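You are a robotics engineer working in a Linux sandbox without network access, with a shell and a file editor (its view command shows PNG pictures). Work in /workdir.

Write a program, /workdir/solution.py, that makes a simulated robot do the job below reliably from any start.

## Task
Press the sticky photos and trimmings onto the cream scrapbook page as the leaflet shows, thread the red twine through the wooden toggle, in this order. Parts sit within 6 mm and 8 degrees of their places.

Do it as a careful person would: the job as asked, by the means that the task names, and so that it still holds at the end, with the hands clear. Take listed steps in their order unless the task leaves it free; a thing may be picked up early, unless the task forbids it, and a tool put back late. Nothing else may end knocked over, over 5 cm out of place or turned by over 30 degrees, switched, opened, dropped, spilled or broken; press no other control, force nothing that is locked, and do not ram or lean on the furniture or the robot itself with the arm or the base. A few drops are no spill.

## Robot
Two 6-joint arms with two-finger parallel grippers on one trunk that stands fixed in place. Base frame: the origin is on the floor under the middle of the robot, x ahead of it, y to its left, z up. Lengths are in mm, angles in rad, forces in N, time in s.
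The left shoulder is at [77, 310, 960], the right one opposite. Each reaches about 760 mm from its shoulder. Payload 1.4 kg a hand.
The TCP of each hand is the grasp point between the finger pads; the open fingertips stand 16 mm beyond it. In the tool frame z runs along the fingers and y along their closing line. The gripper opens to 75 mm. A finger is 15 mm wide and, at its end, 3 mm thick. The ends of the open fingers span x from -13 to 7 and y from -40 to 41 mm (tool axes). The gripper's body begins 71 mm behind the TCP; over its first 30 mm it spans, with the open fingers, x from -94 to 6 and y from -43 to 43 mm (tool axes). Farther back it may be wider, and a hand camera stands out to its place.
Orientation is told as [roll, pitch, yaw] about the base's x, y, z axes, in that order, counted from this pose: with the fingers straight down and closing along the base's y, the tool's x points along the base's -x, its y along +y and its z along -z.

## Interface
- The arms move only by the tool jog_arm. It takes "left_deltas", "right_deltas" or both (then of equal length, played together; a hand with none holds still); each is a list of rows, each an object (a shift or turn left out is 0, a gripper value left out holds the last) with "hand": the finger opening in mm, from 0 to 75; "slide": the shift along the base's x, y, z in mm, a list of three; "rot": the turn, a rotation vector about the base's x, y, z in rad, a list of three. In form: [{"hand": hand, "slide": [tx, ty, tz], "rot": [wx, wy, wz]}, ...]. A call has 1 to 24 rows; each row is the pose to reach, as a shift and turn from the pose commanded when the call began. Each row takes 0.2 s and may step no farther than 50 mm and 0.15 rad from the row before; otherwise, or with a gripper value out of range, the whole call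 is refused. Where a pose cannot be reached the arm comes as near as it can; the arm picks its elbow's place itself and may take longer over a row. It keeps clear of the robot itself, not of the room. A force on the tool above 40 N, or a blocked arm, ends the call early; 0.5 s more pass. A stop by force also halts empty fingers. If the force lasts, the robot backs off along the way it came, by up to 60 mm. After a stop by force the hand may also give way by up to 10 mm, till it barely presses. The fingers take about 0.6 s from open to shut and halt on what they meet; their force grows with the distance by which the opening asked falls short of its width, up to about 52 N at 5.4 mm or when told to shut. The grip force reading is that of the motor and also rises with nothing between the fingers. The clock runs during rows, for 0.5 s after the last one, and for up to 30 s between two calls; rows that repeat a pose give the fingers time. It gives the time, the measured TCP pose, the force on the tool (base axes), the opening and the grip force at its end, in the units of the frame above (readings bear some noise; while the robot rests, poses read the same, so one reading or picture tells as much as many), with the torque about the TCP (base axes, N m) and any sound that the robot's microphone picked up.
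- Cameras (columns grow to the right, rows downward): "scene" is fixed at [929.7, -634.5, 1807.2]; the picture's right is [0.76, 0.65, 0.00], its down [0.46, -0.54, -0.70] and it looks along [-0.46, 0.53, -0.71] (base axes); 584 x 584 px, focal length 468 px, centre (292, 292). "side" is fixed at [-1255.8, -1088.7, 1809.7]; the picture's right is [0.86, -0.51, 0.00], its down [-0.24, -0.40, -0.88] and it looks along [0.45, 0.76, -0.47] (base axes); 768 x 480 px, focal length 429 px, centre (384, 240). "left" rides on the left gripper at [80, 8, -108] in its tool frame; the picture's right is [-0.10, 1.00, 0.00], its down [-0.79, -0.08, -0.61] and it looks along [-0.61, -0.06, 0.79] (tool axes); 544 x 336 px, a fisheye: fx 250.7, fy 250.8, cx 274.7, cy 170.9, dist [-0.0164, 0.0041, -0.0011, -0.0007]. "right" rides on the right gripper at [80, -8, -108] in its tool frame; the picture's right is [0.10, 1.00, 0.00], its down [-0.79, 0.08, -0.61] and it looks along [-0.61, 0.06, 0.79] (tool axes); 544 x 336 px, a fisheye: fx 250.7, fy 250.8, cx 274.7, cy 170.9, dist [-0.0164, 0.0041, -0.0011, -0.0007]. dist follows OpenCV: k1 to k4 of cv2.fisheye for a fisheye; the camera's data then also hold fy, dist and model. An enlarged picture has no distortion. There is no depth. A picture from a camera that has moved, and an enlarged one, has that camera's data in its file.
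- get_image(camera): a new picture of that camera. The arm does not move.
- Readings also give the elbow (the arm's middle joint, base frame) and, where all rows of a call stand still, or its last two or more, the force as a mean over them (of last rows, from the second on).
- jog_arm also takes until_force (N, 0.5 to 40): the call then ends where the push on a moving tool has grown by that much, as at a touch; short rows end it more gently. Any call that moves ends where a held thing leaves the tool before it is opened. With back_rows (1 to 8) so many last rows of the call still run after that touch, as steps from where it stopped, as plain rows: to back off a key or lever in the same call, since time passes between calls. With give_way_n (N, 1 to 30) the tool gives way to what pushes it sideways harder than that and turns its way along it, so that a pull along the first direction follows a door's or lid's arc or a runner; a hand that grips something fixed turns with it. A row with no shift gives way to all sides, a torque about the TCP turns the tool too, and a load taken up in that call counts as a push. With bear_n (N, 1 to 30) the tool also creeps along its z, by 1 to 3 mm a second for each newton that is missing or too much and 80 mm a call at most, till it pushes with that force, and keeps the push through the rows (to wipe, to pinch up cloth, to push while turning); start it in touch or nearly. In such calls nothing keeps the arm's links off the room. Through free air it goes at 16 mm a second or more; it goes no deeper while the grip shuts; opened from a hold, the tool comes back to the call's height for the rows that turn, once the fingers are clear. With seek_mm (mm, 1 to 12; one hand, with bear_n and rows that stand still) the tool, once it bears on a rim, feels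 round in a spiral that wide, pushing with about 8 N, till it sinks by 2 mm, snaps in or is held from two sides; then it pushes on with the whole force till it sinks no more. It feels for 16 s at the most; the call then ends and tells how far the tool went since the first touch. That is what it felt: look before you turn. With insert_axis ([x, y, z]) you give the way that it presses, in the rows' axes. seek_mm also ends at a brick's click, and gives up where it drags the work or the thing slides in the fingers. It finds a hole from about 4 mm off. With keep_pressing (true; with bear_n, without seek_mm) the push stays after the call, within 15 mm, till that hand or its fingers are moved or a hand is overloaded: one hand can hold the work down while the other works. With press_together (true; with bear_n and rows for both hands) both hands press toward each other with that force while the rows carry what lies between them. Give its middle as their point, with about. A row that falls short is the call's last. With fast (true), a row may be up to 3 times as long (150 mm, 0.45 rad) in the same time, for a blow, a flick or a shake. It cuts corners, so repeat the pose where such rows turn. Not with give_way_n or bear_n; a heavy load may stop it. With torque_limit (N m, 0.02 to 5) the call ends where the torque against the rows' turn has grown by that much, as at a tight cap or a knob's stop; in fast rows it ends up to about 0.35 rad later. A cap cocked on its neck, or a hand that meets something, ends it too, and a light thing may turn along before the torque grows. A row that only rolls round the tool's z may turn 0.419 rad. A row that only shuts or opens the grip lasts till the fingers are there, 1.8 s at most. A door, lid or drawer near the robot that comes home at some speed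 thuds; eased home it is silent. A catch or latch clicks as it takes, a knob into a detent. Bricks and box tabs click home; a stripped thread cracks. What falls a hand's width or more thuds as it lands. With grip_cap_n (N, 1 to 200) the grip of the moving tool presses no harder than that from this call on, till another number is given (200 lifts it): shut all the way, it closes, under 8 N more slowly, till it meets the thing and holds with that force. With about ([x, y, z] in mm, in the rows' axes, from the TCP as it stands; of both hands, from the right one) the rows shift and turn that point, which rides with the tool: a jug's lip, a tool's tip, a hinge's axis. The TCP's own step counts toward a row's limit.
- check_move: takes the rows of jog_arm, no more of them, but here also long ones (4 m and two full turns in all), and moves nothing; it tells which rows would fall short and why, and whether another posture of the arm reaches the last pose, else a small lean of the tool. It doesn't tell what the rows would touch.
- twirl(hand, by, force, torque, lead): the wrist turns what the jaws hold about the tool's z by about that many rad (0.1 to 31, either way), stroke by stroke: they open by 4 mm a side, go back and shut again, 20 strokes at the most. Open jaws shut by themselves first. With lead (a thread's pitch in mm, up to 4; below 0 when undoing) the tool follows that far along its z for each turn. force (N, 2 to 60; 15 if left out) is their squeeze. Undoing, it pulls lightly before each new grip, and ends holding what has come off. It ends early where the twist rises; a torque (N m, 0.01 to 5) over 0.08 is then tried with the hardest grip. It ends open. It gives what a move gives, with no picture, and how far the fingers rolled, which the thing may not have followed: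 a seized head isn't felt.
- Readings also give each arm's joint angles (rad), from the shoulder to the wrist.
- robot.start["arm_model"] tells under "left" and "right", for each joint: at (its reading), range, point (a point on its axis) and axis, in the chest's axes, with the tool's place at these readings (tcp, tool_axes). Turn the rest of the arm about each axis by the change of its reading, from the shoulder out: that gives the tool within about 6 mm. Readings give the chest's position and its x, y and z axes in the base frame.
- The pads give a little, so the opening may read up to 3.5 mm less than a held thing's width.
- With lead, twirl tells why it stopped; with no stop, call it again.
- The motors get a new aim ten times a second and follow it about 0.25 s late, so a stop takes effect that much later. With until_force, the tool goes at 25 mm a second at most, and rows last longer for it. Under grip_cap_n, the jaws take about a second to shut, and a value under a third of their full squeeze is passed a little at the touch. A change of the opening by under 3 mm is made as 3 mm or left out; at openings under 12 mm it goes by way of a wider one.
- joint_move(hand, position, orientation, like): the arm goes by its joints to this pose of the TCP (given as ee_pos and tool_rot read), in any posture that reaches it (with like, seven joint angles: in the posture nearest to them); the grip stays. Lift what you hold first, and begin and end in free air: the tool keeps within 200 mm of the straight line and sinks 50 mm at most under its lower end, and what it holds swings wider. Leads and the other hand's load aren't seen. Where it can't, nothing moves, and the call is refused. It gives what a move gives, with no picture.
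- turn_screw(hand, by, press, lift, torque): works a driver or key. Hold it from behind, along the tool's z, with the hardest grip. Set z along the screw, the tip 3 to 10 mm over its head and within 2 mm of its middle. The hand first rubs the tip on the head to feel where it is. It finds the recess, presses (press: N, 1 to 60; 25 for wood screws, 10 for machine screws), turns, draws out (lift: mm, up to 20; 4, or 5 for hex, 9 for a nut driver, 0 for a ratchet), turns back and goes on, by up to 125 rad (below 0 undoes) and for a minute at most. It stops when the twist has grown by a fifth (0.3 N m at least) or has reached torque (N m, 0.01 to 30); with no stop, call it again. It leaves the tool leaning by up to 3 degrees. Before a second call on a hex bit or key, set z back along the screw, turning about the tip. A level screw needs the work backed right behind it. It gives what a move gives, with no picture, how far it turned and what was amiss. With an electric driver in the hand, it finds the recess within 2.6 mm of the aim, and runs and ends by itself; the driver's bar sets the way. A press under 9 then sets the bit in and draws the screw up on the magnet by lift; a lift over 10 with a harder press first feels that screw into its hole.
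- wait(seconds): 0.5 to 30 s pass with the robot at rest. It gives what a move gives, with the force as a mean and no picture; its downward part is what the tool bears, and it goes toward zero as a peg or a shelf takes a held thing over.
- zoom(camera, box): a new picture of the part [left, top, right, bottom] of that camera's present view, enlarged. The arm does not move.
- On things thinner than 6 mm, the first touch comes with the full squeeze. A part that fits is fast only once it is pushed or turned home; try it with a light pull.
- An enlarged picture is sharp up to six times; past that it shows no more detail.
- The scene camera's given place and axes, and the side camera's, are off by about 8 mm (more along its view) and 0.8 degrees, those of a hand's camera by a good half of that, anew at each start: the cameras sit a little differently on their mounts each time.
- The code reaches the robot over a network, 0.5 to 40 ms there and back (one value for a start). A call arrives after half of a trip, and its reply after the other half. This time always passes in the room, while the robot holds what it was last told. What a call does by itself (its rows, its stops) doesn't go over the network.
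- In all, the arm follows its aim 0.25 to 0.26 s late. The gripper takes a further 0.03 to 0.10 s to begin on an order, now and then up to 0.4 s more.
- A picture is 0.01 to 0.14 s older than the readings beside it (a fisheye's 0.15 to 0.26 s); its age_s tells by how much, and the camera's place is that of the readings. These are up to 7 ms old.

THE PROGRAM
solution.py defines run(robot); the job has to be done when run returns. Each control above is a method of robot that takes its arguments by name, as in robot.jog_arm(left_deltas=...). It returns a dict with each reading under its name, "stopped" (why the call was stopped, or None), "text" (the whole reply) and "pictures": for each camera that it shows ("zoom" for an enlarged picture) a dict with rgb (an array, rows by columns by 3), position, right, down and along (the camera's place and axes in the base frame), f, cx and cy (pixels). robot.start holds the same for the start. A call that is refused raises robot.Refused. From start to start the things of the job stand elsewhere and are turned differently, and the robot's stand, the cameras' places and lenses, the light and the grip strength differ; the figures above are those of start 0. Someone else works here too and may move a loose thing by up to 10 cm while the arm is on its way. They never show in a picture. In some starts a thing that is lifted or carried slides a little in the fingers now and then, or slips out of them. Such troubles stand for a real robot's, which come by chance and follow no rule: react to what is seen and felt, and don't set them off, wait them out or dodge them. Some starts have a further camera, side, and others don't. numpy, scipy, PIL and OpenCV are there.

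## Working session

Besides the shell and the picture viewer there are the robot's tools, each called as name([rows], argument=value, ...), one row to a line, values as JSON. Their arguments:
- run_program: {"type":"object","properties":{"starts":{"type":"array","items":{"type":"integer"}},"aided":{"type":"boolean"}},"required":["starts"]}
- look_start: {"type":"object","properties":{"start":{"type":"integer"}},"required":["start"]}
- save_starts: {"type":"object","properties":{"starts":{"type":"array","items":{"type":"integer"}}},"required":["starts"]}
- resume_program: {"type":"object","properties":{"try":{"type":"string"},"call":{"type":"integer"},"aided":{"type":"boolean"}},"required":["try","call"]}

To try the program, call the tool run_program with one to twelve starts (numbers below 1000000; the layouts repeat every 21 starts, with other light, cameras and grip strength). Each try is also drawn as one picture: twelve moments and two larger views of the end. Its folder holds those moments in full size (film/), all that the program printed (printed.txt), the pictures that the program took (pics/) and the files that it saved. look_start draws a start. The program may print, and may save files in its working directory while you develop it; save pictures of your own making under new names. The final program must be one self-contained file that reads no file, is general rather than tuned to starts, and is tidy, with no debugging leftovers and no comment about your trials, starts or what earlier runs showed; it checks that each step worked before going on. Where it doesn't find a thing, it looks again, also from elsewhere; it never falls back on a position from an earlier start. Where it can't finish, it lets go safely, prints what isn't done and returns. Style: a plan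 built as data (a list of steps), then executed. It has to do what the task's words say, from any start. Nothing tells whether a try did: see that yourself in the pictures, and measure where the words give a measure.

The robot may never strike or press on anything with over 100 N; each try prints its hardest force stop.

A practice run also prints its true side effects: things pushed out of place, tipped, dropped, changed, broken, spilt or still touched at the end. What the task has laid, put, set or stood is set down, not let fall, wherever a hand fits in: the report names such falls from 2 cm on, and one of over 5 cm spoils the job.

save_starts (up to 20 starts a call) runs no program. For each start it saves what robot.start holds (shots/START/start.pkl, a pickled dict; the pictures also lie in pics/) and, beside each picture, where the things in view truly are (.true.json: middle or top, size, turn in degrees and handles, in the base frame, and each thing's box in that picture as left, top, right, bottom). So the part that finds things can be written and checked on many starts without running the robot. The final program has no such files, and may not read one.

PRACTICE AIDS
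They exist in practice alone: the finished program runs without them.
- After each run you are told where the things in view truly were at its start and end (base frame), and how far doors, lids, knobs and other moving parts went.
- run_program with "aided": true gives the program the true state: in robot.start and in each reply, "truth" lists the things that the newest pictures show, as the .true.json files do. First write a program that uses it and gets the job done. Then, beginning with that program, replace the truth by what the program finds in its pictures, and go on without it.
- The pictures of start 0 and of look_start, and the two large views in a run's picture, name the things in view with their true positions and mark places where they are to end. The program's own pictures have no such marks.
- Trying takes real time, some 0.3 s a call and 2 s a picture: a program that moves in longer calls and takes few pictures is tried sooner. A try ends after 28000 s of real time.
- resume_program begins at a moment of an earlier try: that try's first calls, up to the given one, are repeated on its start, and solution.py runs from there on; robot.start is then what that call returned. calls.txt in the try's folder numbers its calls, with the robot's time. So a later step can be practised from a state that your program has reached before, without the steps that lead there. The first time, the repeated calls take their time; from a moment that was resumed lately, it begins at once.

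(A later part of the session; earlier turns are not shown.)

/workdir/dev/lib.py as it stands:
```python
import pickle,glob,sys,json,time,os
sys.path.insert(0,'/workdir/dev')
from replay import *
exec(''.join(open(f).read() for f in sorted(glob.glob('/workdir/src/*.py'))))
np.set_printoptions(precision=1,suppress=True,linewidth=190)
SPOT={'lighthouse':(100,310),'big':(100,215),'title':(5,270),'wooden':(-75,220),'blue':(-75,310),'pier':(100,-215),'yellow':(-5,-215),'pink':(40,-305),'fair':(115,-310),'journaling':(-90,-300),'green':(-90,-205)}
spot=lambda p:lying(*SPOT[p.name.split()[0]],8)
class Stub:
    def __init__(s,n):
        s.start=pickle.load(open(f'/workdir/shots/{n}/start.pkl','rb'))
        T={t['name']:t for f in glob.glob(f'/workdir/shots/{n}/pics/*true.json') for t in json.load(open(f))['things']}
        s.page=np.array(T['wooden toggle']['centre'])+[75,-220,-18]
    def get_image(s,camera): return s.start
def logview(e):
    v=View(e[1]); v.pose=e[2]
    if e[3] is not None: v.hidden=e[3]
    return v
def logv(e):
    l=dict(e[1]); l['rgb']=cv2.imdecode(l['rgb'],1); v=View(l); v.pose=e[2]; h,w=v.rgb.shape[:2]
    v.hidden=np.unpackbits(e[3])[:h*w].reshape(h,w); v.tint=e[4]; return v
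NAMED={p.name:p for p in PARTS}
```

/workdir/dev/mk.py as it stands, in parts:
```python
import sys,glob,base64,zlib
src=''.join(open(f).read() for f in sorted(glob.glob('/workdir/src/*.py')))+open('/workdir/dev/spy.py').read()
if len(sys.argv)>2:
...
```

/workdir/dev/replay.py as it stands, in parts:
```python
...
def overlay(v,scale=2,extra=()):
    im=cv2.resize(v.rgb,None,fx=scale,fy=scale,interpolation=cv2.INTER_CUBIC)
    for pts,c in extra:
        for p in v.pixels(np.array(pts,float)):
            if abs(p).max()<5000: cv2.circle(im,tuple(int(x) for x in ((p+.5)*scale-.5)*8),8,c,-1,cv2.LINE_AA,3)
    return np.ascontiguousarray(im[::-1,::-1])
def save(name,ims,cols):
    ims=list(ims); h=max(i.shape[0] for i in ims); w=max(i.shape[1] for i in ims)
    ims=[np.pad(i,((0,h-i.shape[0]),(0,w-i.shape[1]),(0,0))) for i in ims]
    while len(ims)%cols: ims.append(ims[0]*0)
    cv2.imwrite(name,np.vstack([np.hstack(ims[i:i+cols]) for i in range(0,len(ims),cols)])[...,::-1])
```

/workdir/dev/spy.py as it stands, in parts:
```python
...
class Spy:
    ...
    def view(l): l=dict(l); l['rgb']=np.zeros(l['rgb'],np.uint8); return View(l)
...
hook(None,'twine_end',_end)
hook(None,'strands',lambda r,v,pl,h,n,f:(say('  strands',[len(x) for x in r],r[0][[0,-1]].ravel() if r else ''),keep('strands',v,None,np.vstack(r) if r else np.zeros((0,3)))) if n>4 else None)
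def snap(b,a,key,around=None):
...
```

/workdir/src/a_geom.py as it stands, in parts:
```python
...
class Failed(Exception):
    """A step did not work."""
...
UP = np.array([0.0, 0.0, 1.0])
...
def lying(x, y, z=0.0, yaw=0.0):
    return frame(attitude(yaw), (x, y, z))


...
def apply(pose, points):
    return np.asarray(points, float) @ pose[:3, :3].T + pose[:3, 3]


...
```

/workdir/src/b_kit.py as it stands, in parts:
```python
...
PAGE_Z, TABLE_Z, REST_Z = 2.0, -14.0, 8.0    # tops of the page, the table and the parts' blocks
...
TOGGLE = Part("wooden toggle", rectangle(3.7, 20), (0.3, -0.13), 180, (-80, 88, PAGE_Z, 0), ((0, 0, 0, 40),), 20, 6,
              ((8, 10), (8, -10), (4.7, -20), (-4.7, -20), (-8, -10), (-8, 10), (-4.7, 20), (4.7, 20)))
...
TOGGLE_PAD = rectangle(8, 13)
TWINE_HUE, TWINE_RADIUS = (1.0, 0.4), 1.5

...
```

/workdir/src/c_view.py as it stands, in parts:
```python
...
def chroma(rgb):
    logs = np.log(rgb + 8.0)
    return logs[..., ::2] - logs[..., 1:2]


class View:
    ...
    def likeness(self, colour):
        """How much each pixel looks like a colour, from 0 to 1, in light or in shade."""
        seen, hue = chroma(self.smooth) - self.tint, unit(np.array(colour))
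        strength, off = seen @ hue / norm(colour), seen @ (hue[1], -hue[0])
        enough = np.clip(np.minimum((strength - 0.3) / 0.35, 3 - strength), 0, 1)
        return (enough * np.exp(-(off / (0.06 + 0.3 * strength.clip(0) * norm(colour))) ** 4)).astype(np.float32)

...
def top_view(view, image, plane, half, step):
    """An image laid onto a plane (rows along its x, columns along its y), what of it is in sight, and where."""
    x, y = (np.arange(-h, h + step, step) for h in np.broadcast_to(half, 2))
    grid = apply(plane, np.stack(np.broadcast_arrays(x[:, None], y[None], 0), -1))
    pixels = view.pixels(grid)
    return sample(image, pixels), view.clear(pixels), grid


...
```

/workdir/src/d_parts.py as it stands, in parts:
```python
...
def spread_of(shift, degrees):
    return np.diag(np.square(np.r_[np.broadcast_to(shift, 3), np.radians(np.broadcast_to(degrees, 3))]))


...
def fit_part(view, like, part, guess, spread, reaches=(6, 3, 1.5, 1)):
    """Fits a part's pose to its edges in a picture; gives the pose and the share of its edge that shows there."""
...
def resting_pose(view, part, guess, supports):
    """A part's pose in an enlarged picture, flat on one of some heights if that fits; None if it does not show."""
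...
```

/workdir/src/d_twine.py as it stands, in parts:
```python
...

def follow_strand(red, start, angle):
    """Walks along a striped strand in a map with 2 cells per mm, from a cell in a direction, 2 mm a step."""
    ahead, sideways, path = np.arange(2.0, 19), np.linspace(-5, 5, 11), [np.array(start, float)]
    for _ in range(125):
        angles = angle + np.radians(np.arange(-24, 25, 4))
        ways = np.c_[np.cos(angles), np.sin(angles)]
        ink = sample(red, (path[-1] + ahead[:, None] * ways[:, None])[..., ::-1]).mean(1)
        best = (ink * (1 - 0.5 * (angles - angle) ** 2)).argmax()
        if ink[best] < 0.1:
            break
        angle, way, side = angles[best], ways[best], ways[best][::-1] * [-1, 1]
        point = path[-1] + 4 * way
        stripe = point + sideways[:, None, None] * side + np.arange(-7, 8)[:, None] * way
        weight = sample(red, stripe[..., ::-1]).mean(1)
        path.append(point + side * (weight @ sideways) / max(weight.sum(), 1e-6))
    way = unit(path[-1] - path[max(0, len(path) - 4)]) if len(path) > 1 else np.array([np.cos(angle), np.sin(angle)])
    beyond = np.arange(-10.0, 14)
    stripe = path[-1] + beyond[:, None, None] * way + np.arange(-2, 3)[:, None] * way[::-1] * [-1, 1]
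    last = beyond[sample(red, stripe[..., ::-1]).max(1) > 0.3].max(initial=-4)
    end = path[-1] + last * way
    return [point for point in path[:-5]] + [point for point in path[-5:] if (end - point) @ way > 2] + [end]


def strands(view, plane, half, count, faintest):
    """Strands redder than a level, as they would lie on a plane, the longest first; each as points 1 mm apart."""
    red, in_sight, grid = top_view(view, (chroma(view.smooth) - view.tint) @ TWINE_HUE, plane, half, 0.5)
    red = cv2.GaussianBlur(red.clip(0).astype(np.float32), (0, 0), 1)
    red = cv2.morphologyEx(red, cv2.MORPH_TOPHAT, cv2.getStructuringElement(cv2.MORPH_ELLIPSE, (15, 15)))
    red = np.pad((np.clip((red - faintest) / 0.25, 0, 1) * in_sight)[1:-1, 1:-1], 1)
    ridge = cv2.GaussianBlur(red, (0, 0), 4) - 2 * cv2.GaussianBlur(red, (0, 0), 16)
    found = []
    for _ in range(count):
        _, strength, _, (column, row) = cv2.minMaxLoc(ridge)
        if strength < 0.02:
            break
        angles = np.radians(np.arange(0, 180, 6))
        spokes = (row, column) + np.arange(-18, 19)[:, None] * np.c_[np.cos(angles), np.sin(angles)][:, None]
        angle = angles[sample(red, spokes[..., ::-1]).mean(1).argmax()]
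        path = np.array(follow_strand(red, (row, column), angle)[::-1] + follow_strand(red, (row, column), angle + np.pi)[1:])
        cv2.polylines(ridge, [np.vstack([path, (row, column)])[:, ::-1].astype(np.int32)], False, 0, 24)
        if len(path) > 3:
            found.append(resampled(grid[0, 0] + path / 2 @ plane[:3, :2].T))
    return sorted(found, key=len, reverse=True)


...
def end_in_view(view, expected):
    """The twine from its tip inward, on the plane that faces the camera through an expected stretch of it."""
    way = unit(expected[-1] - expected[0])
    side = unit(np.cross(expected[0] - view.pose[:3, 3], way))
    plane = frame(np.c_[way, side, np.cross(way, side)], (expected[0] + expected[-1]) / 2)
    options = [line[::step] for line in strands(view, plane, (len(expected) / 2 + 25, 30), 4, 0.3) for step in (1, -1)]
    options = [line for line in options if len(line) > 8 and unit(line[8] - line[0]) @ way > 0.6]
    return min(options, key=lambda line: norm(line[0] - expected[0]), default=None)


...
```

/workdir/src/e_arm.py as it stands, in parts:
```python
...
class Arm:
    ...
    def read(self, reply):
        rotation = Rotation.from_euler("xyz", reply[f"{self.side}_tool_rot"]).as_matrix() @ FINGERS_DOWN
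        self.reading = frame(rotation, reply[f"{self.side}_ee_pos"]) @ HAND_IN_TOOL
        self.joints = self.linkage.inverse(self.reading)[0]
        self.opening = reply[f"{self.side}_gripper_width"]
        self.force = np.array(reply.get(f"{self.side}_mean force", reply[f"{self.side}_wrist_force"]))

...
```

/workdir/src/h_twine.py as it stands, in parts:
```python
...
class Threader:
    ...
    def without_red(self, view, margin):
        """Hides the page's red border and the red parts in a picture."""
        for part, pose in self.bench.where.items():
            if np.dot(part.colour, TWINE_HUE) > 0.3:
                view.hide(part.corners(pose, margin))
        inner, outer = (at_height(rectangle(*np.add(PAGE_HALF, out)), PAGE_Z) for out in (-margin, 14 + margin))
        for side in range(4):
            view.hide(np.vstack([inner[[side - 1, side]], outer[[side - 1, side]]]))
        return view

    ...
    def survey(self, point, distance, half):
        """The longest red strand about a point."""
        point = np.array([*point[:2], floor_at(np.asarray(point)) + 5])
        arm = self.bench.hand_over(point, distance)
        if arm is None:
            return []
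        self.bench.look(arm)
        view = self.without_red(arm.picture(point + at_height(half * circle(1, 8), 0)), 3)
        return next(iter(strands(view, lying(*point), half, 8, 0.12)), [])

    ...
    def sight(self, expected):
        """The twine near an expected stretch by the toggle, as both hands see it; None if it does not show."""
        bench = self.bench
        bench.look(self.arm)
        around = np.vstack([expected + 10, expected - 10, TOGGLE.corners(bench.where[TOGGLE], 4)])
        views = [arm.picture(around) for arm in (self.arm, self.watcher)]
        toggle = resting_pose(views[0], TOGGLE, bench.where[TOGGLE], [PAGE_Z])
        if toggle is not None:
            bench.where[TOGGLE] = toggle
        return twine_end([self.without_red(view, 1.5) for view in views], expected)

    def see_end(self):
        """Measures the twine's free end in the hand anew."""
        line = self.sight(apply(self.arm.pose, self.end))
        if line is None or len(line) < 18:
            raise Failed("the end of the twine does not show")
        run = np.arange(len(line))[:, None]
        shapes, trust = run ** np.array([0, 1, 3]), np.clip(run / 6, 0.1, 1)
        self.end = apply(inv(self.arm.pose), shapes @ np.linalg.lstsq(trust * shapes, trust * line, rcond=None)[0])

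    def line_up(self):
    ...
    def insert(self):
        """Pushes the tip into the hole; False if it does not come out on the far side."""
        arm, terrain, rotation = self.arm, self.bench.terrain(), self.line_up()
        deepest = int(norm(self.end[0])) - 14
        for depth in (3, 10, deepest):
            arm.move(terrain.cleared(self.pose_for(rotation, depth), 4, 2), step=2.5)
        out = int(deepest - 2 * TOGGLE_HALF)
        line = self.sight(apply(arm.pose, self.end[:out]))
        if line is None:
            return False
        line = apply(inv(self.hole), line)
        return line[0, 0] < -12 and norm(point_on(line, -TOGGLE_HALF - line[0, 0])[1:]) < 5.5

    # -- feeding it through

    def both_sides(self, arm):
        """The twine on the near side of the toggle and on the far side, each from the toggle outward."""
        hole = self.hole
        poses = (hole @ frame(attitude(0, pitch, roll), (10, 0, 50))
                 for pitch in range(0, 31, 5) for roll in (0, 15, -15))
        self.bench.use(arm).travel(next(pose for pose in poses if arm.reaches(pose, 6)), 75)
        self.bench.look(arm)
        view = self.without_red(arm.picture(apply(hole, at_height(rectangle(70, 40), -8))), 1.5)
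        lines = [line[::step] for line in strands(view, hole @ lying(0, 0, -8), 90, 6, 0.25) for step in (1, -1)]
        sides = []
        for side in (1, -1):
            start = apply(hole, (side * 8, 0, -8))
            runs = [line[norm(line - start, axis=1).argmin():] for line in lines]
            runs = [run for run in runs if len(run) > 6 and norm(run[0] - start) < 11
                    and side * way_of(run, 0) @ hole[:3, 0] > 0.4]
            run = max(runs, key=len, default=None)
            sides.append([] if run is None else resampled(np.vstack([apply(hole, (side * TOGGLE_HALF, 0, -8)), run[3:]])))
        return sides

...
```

View /workdir/pics/s.png

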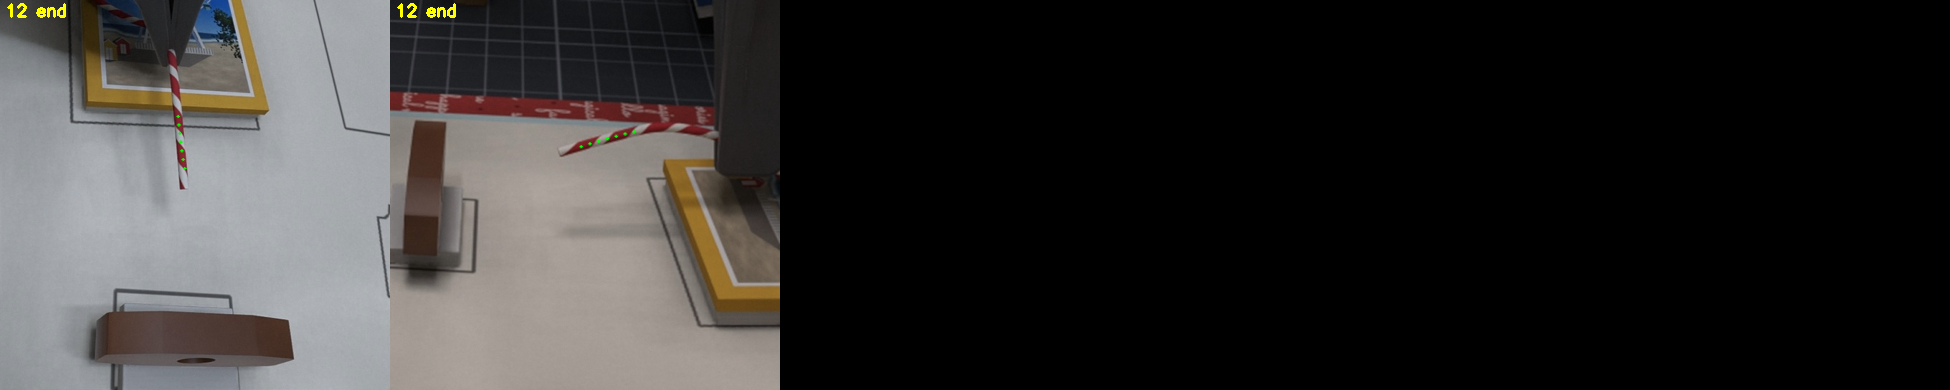

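```bash
cd /workdir && python - <<'E'
def sub(f,a,b):
    s=open(f).read(); assert s.count(a)==1,(f,a,s.count(a)); open(f,'w').write(s.replace(a,b))
sub('src/d_twine.py','''def strands(view, plane, half, count, faintest):
    """Strands redder than a level, as they would lie on a plane, the longest first; each as points 1 mm apart."""
    red, in_sight, grid = top_view(view, (chroma(view.smooth) - view.tint) @ TWINE_HUE, plane, half, 0.5)
''','''def strands(view, plane, half, count):
    """Red strands as they would lie on a plane, the longest first; each as points 1 mm apart."""
    red, in_sight, grid = top_view(view, redness(chroma(view.smooth) - view.tint), plane, half, 0.5)
''')
sub('src/d_twine.py','(red - faintest) / 0.25','(red - 0.1) / 0.25')
sub('src/d_twine.py',', 4, 0.3) for',', 4) for')
sub('src/d_twine.py','''def follow_strand(''','''def redness(colour):
    """High for the twine's red, low for wood and for what is orange or yellow."""
    return colour[..., 0] + 1.5 * np.minimum(colour[..., 1], 0)


def follow_strand(''')
sub('src/b_kit.py','TWINE_HUE, TWINE_RADIUS = (1.0, 0.4), 1.5','TWINE_RADIUS = 1.5')
f='src/h_twine.py'
sub(f,'np.dot(part.colour, TWINE_HUE) > 0.3','redness(np.array(part.colour)) > 0.3')
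sub(f,', half, 8, 0.12)',', half, 8)')
sub(f,', 90, 6, 0.25)',', 90, 6)')
sub(f,'''        toggle = resting_pose(views[0], TOGGLE, bench.where[TOGGLE], [PAGE_Z])
        if toggle is not None:
            bench.where[TOGGLE] = toggle
''','''        flat = spread_of((2, 2, 0.05), (0.05, 0.05, 3))
        toggle, share = fit_part(views[0], views[0].likeness(TOGGLE.colour), TOGGLE, bench.where[TOGGLE], flat)
        if share > 0.5:
            bench.where[TOGGLE] = toggle
''')
sub(f,'''        if line is None or len(line) < 18:
            raise Failed("the end of the twine does not show")
        run = np.arange(len(line))[:, None]
        shapes, trust = run ** np.array([0, 1, 3]), np.clip(run / 6, 0.1, 1)
        self.end = apply(inv(self.arm.pose), shapes @ np.linalg.lstsq(trust * shapes, trust * line, rcond=None)[0])
''','''        if line is None:
            raise Failed("the end of the twine does not show")
        line = np.vstack([apply(inv(self.arm.pose), line), 4 * UP])
        run = np.r_[0, np.cumsum(norm(np.diff(line, axis=0), axis=1))][:, None]
        powers, trust = np.array([0, 1, 3]), np.clip(run / 6, 0.1, 1)
        curve = np.linalg.lstsq(trust * run ** powers, trust * line, rcond=None)[0]
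        self.end = np.arange(run[-1, 0] - 8)[:, None] ** powers @ curve
''')
s=open('/workdir/dev/spy.py').read()
s=s.replace("lambda r,v,pl,h,n,f:","lambda r,v,pl,h,n:")
open('/workdir/dev/spy.py','w').write(s)
E
cat > dev/t26.py <<'E'
exec(open('dev/lib.py').read())
ims=[]
for run,keys in(('025_start4',('strands',)),('029_start4',('26 end','76 end','zoom')),('030_start4',('end',))):
  for e in pickle.load(open(f'runs/{run}/log.pkl','rb')):
    if any(k in e[0] for k in keys):
        v=logv(e); pl=lying(100,480,-9) if 'strands' in e[0] else lying(-70,88,10)
        S=strands(v,pl,80,6); print(e[0],[len(s) for s in S])
        im=overlay(v,330/v.rgb.shape[1],[(s[::2],(0,255,0)) for s in S]); ims.append(im)
        red=redness(chroma(v.smooth)-v.tint); ims.append(cv2.resize(np.dstack([np.clip(red*400,0,255).astype(np.uint8)]*3)[::-1,::-1],im.shape[1::-1]))
save('pics/s.png',ims,6)
E
python dev/t26.py
```

```text
141 strands [128, 67]
145 strands [212]
26 end [34]
26 end [38]
76 end [34]
76 end [38, 7]
94 in zoom [93, 32, 21]
95 in zoom [116, 85, 35, 15, 12]
99 open zoom [93, 32, 28, 11]
100 open zoom [115, 84, 33, 18, 13]
106 up zoom [95, 45, 32, 26]
107 up zoom [155, 155, 128, 88, 25, 11]
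12 end [34]
12 end [38, 11]
```

View /workdir/pics/s.png

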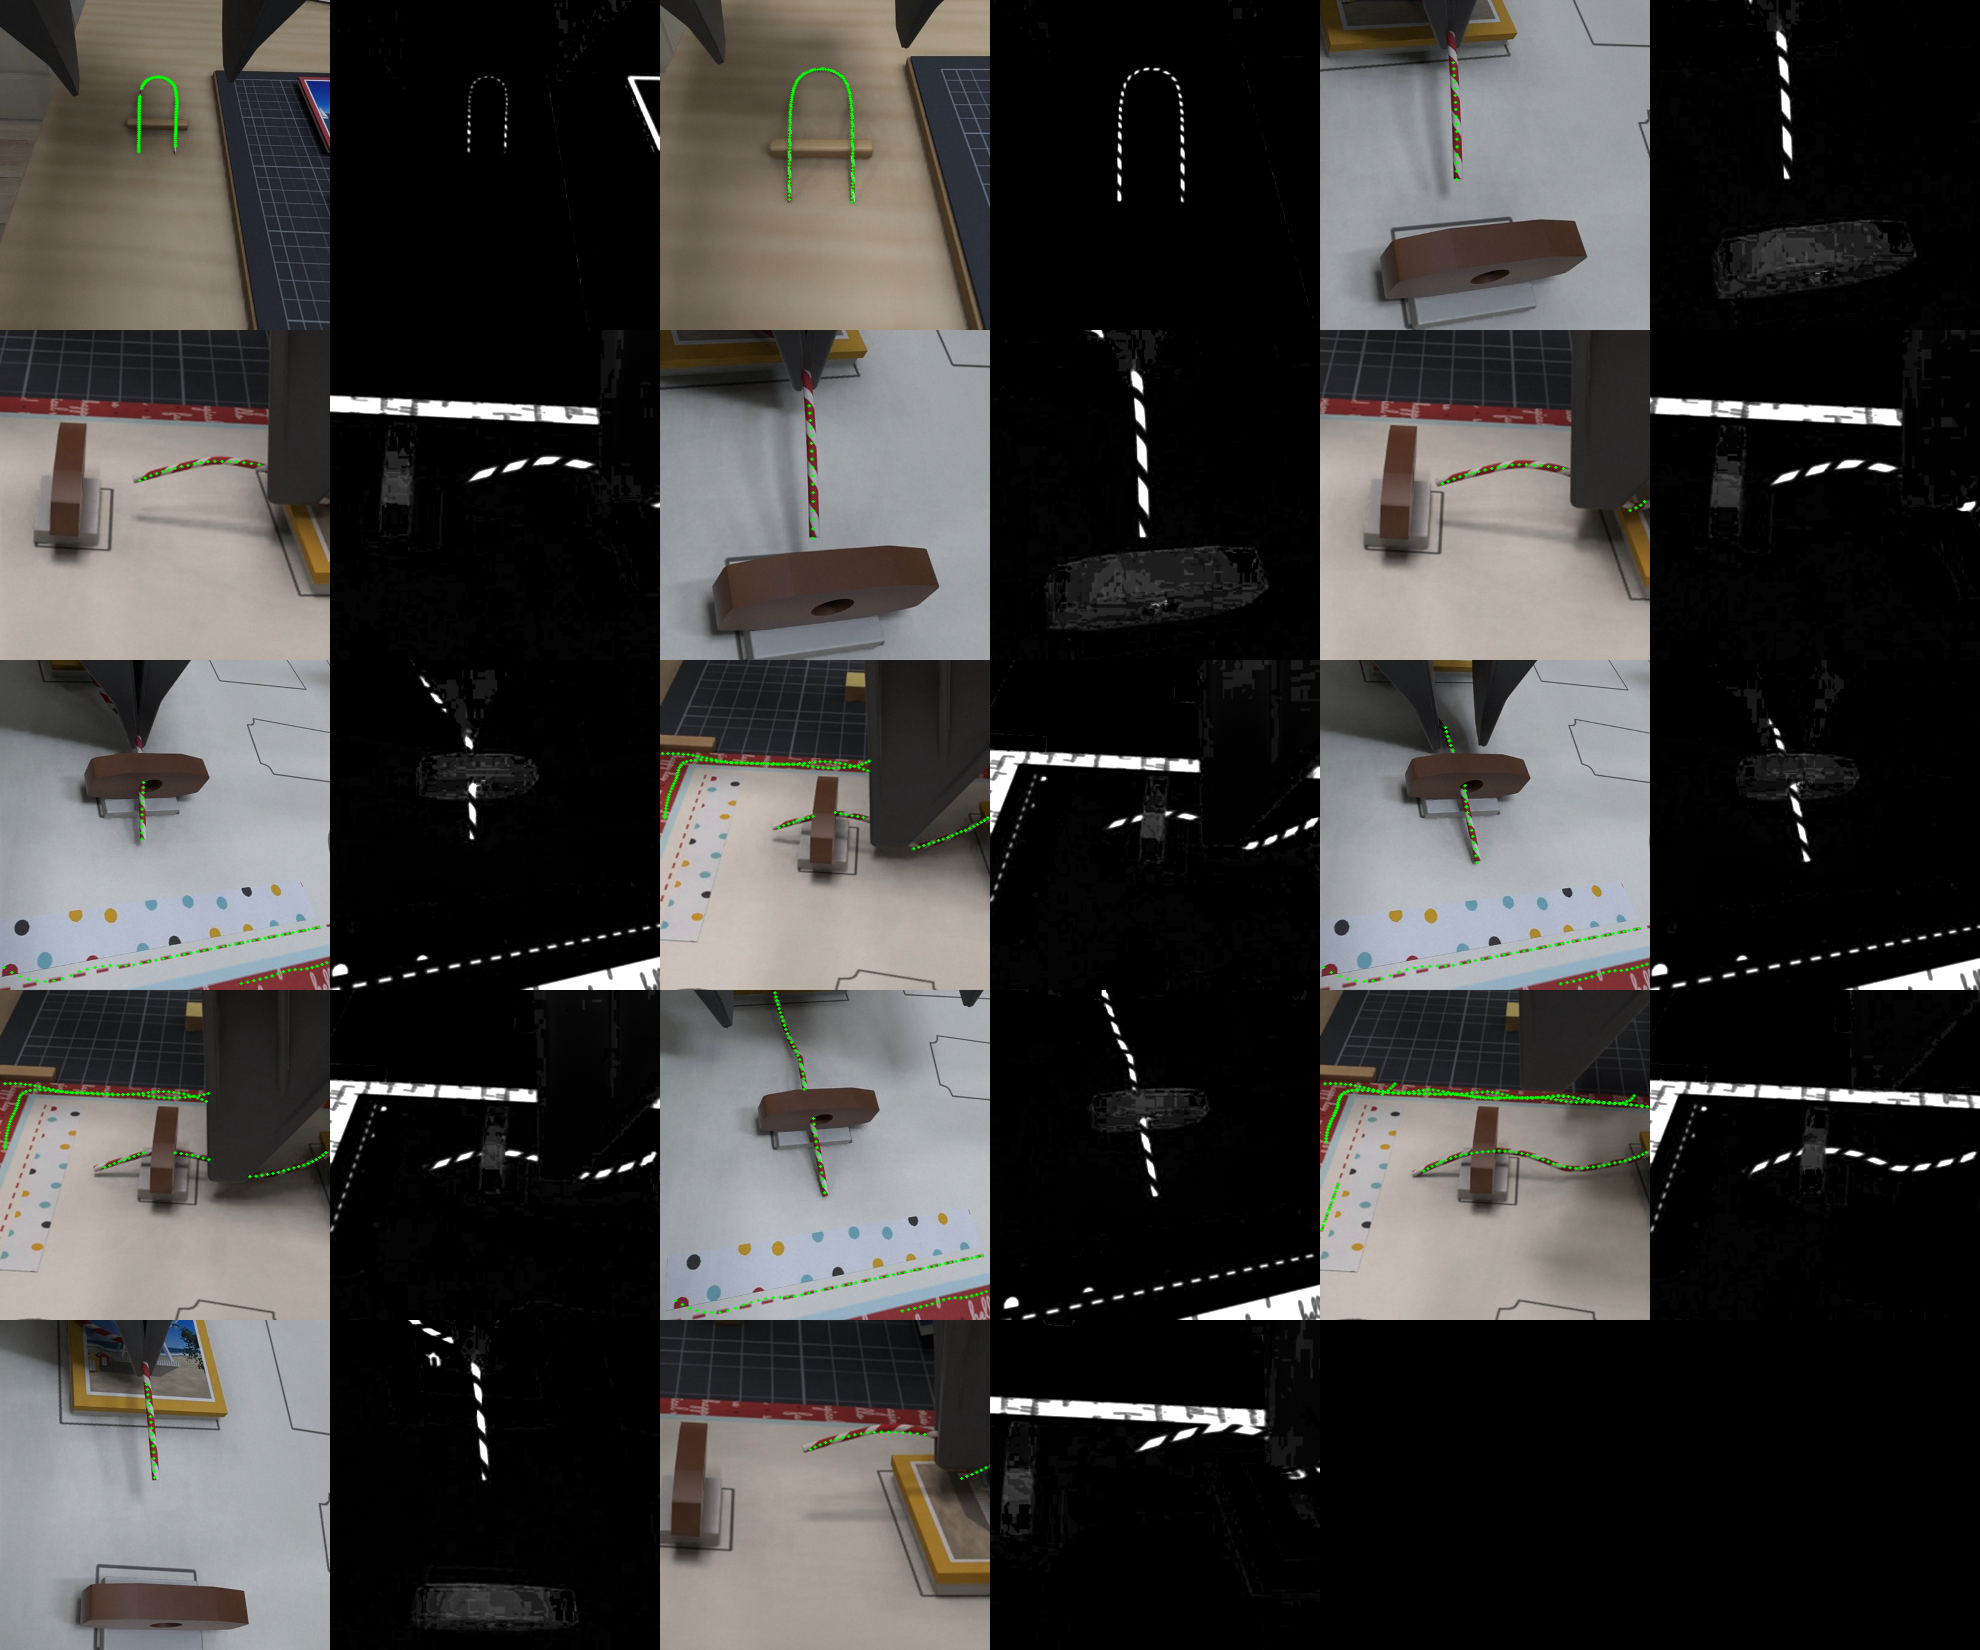

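```bash
cd /workdir && wc -l src/* && cat src/a_geom.py src/b_kit.py
```

```text
  111 src/a_geom.py
  110 src/b_kit.py
  222 src/c_view.py
  115 src/d_parts.py
   87 src/d_twine.py
  311 src/e_arm.py
  120 src/f_plan.py
  208 src/g_job.py
  234 src/h_twine.py
 1518 total
"""Builds the seaside scrapbook page and threads the twine through its toggle.

Lengths are in mm. Unless said otherwise, poses are 4 x 4 matrices in the board frame: its origin is
on the mat under the middle of the page, x toward the page's top, y to its left, z up. The printed
lines of the page and the mat tell a hand's camera where it is in that frame.
"""
from dataclasses import dataclass
from itertools import islice, product
from operator import itemgetter

import cv2
import numpy as np
from numpy.linalg import inv, norm
from scipy.signal import savgol_filter
from scipy.spatial.transform import Rotation


class Failed(Exception):
    """A step did not work."""


# ---------------------------------------------------------------- geometry

UP = np.array([0.0, 0.0, 1.0])


def turn(vector):
    return cv2.Rodrigues(np.asarray(vector, float))[0]


def frame(rotation=np.eye(3), point=(0, 0, 0)):
    pose = np.eye(4)
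    pose[:3, :3], pose[:3, 3] = rotation, point
    return pose


def attitude(yaw=0.0, pitch=0.0, roll=0.0):
    """Degrees; a positive pitch lifts the x axis, so that fingers reach forward."""
    yaw, pitch, roll = np.radians([yaw, pitch, roll])
    return turn([0, 0, yaw]) @ turn([0, -pitch, 0]) @ turn([roll, 0, 0])


def lying(x, y, z=0.0, yaw=0.0):
    return frame(attitude(yaw), (x, y, z))


def heading(pose):
    return np.degrees(np.arctan2(pose[1, 0], pose[0, 0]))


def slope(pose):
    return np.degrees(np.arccos(np.clip(pose[2, 2], -1, 1)))


def wrap(angle, period=360.0):
    return (angle + period / 2) % period - period / 2


def apply(pose, points):
    return np.asarray(points, float) @ pose[:3, :3].T + pose[:3, 3]


def shifted(pose, shift):
    return frame(pose[:3, :3], pose[:3, 3] + shift)


def at_level(pose, z):
    return shifted(pose, (z - pose[2, 3]) * UP)


def nudged(pose, change):
    return frame(turn(change[3:]) @ pose[:3, :3], pose[:3, 3] + change[:3])


def gap(to, since):
    """The shift and the turn (a rotation vector) that take one pose to another."""
    rotation = Rotation.from_matrix(to[:3, :3] @ since[:3, :3].T)
    return np.r_[to[:3, 3] - since[:3, 3], rotation.as_rotvec()]


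def unit(vectors):
    return vectors / np.maximum(norm(vectors, axis=-1, keepdims=True), 1e-9)


def angle_about(axis, since, to):
    return np.arctan2(axis @ np.cross(since, to), since @ to - (axis @ since) * (axis @ to))


def at_height(points, z):
    return np.c_[points, np.full(len(points), float(z))]


def rectangle(half_x, half_y):
    return np.array([(1, 1), (1, -1), (-1, -1), (-1, 1)]) * [float(half_x), half_y]


def circle(radius, corners=24):
    angle = -np.arange(corners) * 2 * np.pi / corners
    return radius * np.c_[np.cos(angle), np.sin(angle)]


def along(outline, step):
    """Evenly spread points on a clockwise polygon, and the outward normals there."""
    points, normals = [], []
    for a, b in zip(outline, np.roll(outline, -1, 0)):
        count = max(1, int(norm(b - a) / step))
        points.append(a + (np.arange(count)[:, None] + 0.5) / count * (b - a))
        normals.append(np.tile(unit(b - a)[::-1] * [-1, 1], (count, 1)))
    return np.vstack(points), np.vstack(normals)


# ---------------------------------------------------------------- the kit and its leaflet

PAGE_Z, TABLE_Z, REST_Z = 2.0, -14.0, 8.0    # tops of the page, the table and the parts' blocks
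PAGE_HALF, MAT_HALF = (138.7, 142.4), (163.0, 418.0)
MAT_COLOUR = np.array([-0.04, 0.12])
HOLE = np.array([0.0, 0.0, 12.0])            # the middle of the toggle's hole, which runs along its x


@dataclass(frozen=True, eq=False)
class Part:
    name: str
    outline: np.ndarray    # seen from above
    colour: tuple          # of its rim: log(red / green) and log(blue / green), the page being (0, 0)
    period: float          # the turn after which its outline looks the same
    place: tuple           # x, y, z and yaw of its underside, as the leaflet shows
    holds: tuple           # x, y, yaw and width of each way to pinch it, the best first
    height: float = 7.0
    pinch: float = 1.0     # how far above its underside the fingers end
    profile: tuple = ()    # seen along x, if it stands upright
    stitched: bool = False    # round, so that only its cross stitch shows how it is turned

    @property
    def target(self):
        return lying(*self.place)

    @property
    def turn_doubt(self):
        """How many degrees a fit to its outline may turn it."""
        return 0.1 if self.stitched else 8.0

    def body(self):
        """Its coloured body as a prism: the prism's frame in the part's, its outline and half its depth."""
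        if self.profile:
            return frame(attitude(pitch=90), HOLE), np.array(self.profile, float), self.outline[0, 0]
        return lying(0, 0, self.height - 1.5), self.outline, 1.5

    def corners(self, pose, margin=0.0):
        outline = self.outline + margin * unit(self.outline)
        return apply(pose, np.vstack([at_height(outline, 0), at_height(outline, self.height)]))


def heart_outline():
    t = -np.arange(28) * 2 * np.pi / 28
    height = 2 + 13 * np.cos(t) - 5 * np.cos(2 * t) - 2 * np.cos(3 * t) - np.cos(4 * t)
    return 1.3 * np.c_[height, 16 * np.sin(t) ** 3]


def photo(name, colour, place):
    return Part(name, rectangle(41, 27), colour, 180, place, tuple((x, 0, 0, 54) for x in (0, -15, 15)))


def button(name, radius, colour, place):
    holds = tuple((0, 0, yaw, 2 * radius) for yaw in (0, 25, -25, 50, -50, 90, -90))
    return Part(name, circle(radius), colour, 90, place, holds, stitched=True)


LIGHTHOUSE = photo("lighthouse photo", (0.85, 0.05), (14, -92, PAGE_Z, -6))
PIER = photo("pier photo", (-0.55, 0.1), (22, 0, PAGE_Z, 0))
WHEEL = photo("big wheel photo", (0.28, -0.8), (14, 92, PAGE_Z, 6))
TICKET = Part("fair ticket",
              np.array([(14, 22), (14, -22), (9, -27), (-9, -27), (-14, -22), (-14, 22), (-9, 27), (9, 27.0)]),
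              (0.6, -0.5), 180, (-62, -2, PAGE_Z, -8), ((0, 0, 0, 54), (0, 0, 90, 28), (0, 0, -90, 28)))
TAG = Part("journaling tag", np.array([(21, 38), (21, -26), (10.5, -38), (-10.5, -38), (-21, -26), (-21, 38)]),
           (0.2, -0.31), 360, (-84, -88, PAGE_Z, -8), ((0, 2, 90, 42), (0, 2, -90, 42)))
STAR = Part("yellow star", circle(1, 10) * np.tile([25, 14], 5)[:, None], (0.17, -0.75), 72, (106, -116, PAGE_Z, 0),
            ((0.7, -2.3, 18, 45), (0.7, 2.3, -18, 45), (-1.9, 1.4, 54, 45), (-1.9, -1.4, -54, 45)))
HEART = Part("pink heart", heart_outline(), (0.4, 0.17), 360, (106, 116, PAGE_Z, 12), ((7, 0, 0, 41.6),))
BANNER = Part("title banner", np.array([(17, 78), (17, -78), (0, -70), (-17, -78), (-17, 78), (0, 70.0)]),
              (-0.34, 0.43), 180, (106, 0, PAGE_Z, 0), tuple((0, y, yaw, 34) for y in (0, -25, 25) for yaw in (90, -90)))
TOGGLE = Part("wooden toggle", rectangle(3.7, 20), (0.3, -0.13), 180, (-80, 88, PAGE_Z, 0), ((0, 0, 0, 40),), 20, 6,
              ((8, 10), (8, -10), (4.7, -20), (-4.7, -20), (-8, -10), (-8, 10), (-4.7, 20), (4.7, 20)))
BLUE = button("blue button", 12, (-0.42, 0.48), (-86.4, -104.8, PAGE_Z + 7, -4))
GREEN = button("green button", 14, (-0.44, -0.42), (-112, 0, PAGE_Z, 0))
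PARTS = (LIGHTHOUSE, PIER, WHEEL, TICKET, TAG, STAR, HEART, BANNER, TOGGLE, BLUE, GREEN)
TOGGLE_PAD = rectangle(8, 13)
TWINE_RADIUS = 1.5

DARK_LINE, LIGHT_LINE, EDGE = range(3)


def printed_marks():
    """Rows of point, normal, kind and rank; the lower the rank, the harder a mark is to mistake."""
    rows = []

    def add(points, normals, z, kind, rank):
        normals = np.broadcast_to(normals, points.shape)
        rows.append(np.c_[at_height(points, z), at_height(normals, 0), np.tile([kind, rank], (len(points), 1))])

    for part in PARTS:
        x, y, z, yaw = part.place
        if z == PAGE_Z:
            points, normals = along(TOGGLE_PAD if part is TOGGLE else part.outline, 4)
            spin = attitude(yaw)[:2, :2].T
            add((points + 1.2 * normals) @ spin + (x, y), normals @ spin, PAGE_Z, DARK_LINE, 1)
    points, normals = along(rectangle(*PAGE_HALF), 5)
    add(points, -normals, PAGE_Z, EDGE, 0)
    points, normals = along(rectangle(*MAT_HALF), 8)
    beside = np.abs(points[:, 1]) > 165
    add(points[beside], normals[beside], 0, EDGE, 0)
    for side in (1, -1):
        for x in range(-150, 151, 10):
            add(np.array([(x, side * y) for y in range(165, 400, 10)]), (1, 0), 0, LIGHT_LINE, 1 + bool(x % 50))
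        for y in range(170, 401, 10):
            add(np.array([(x, side * y) for x in range(-145, 150, 10)]), (0, 1), 0, LIGHT_LINE, 1 + bool(y % 50))
    return np.vstack(rows)


MARKS = printed_marks()
```

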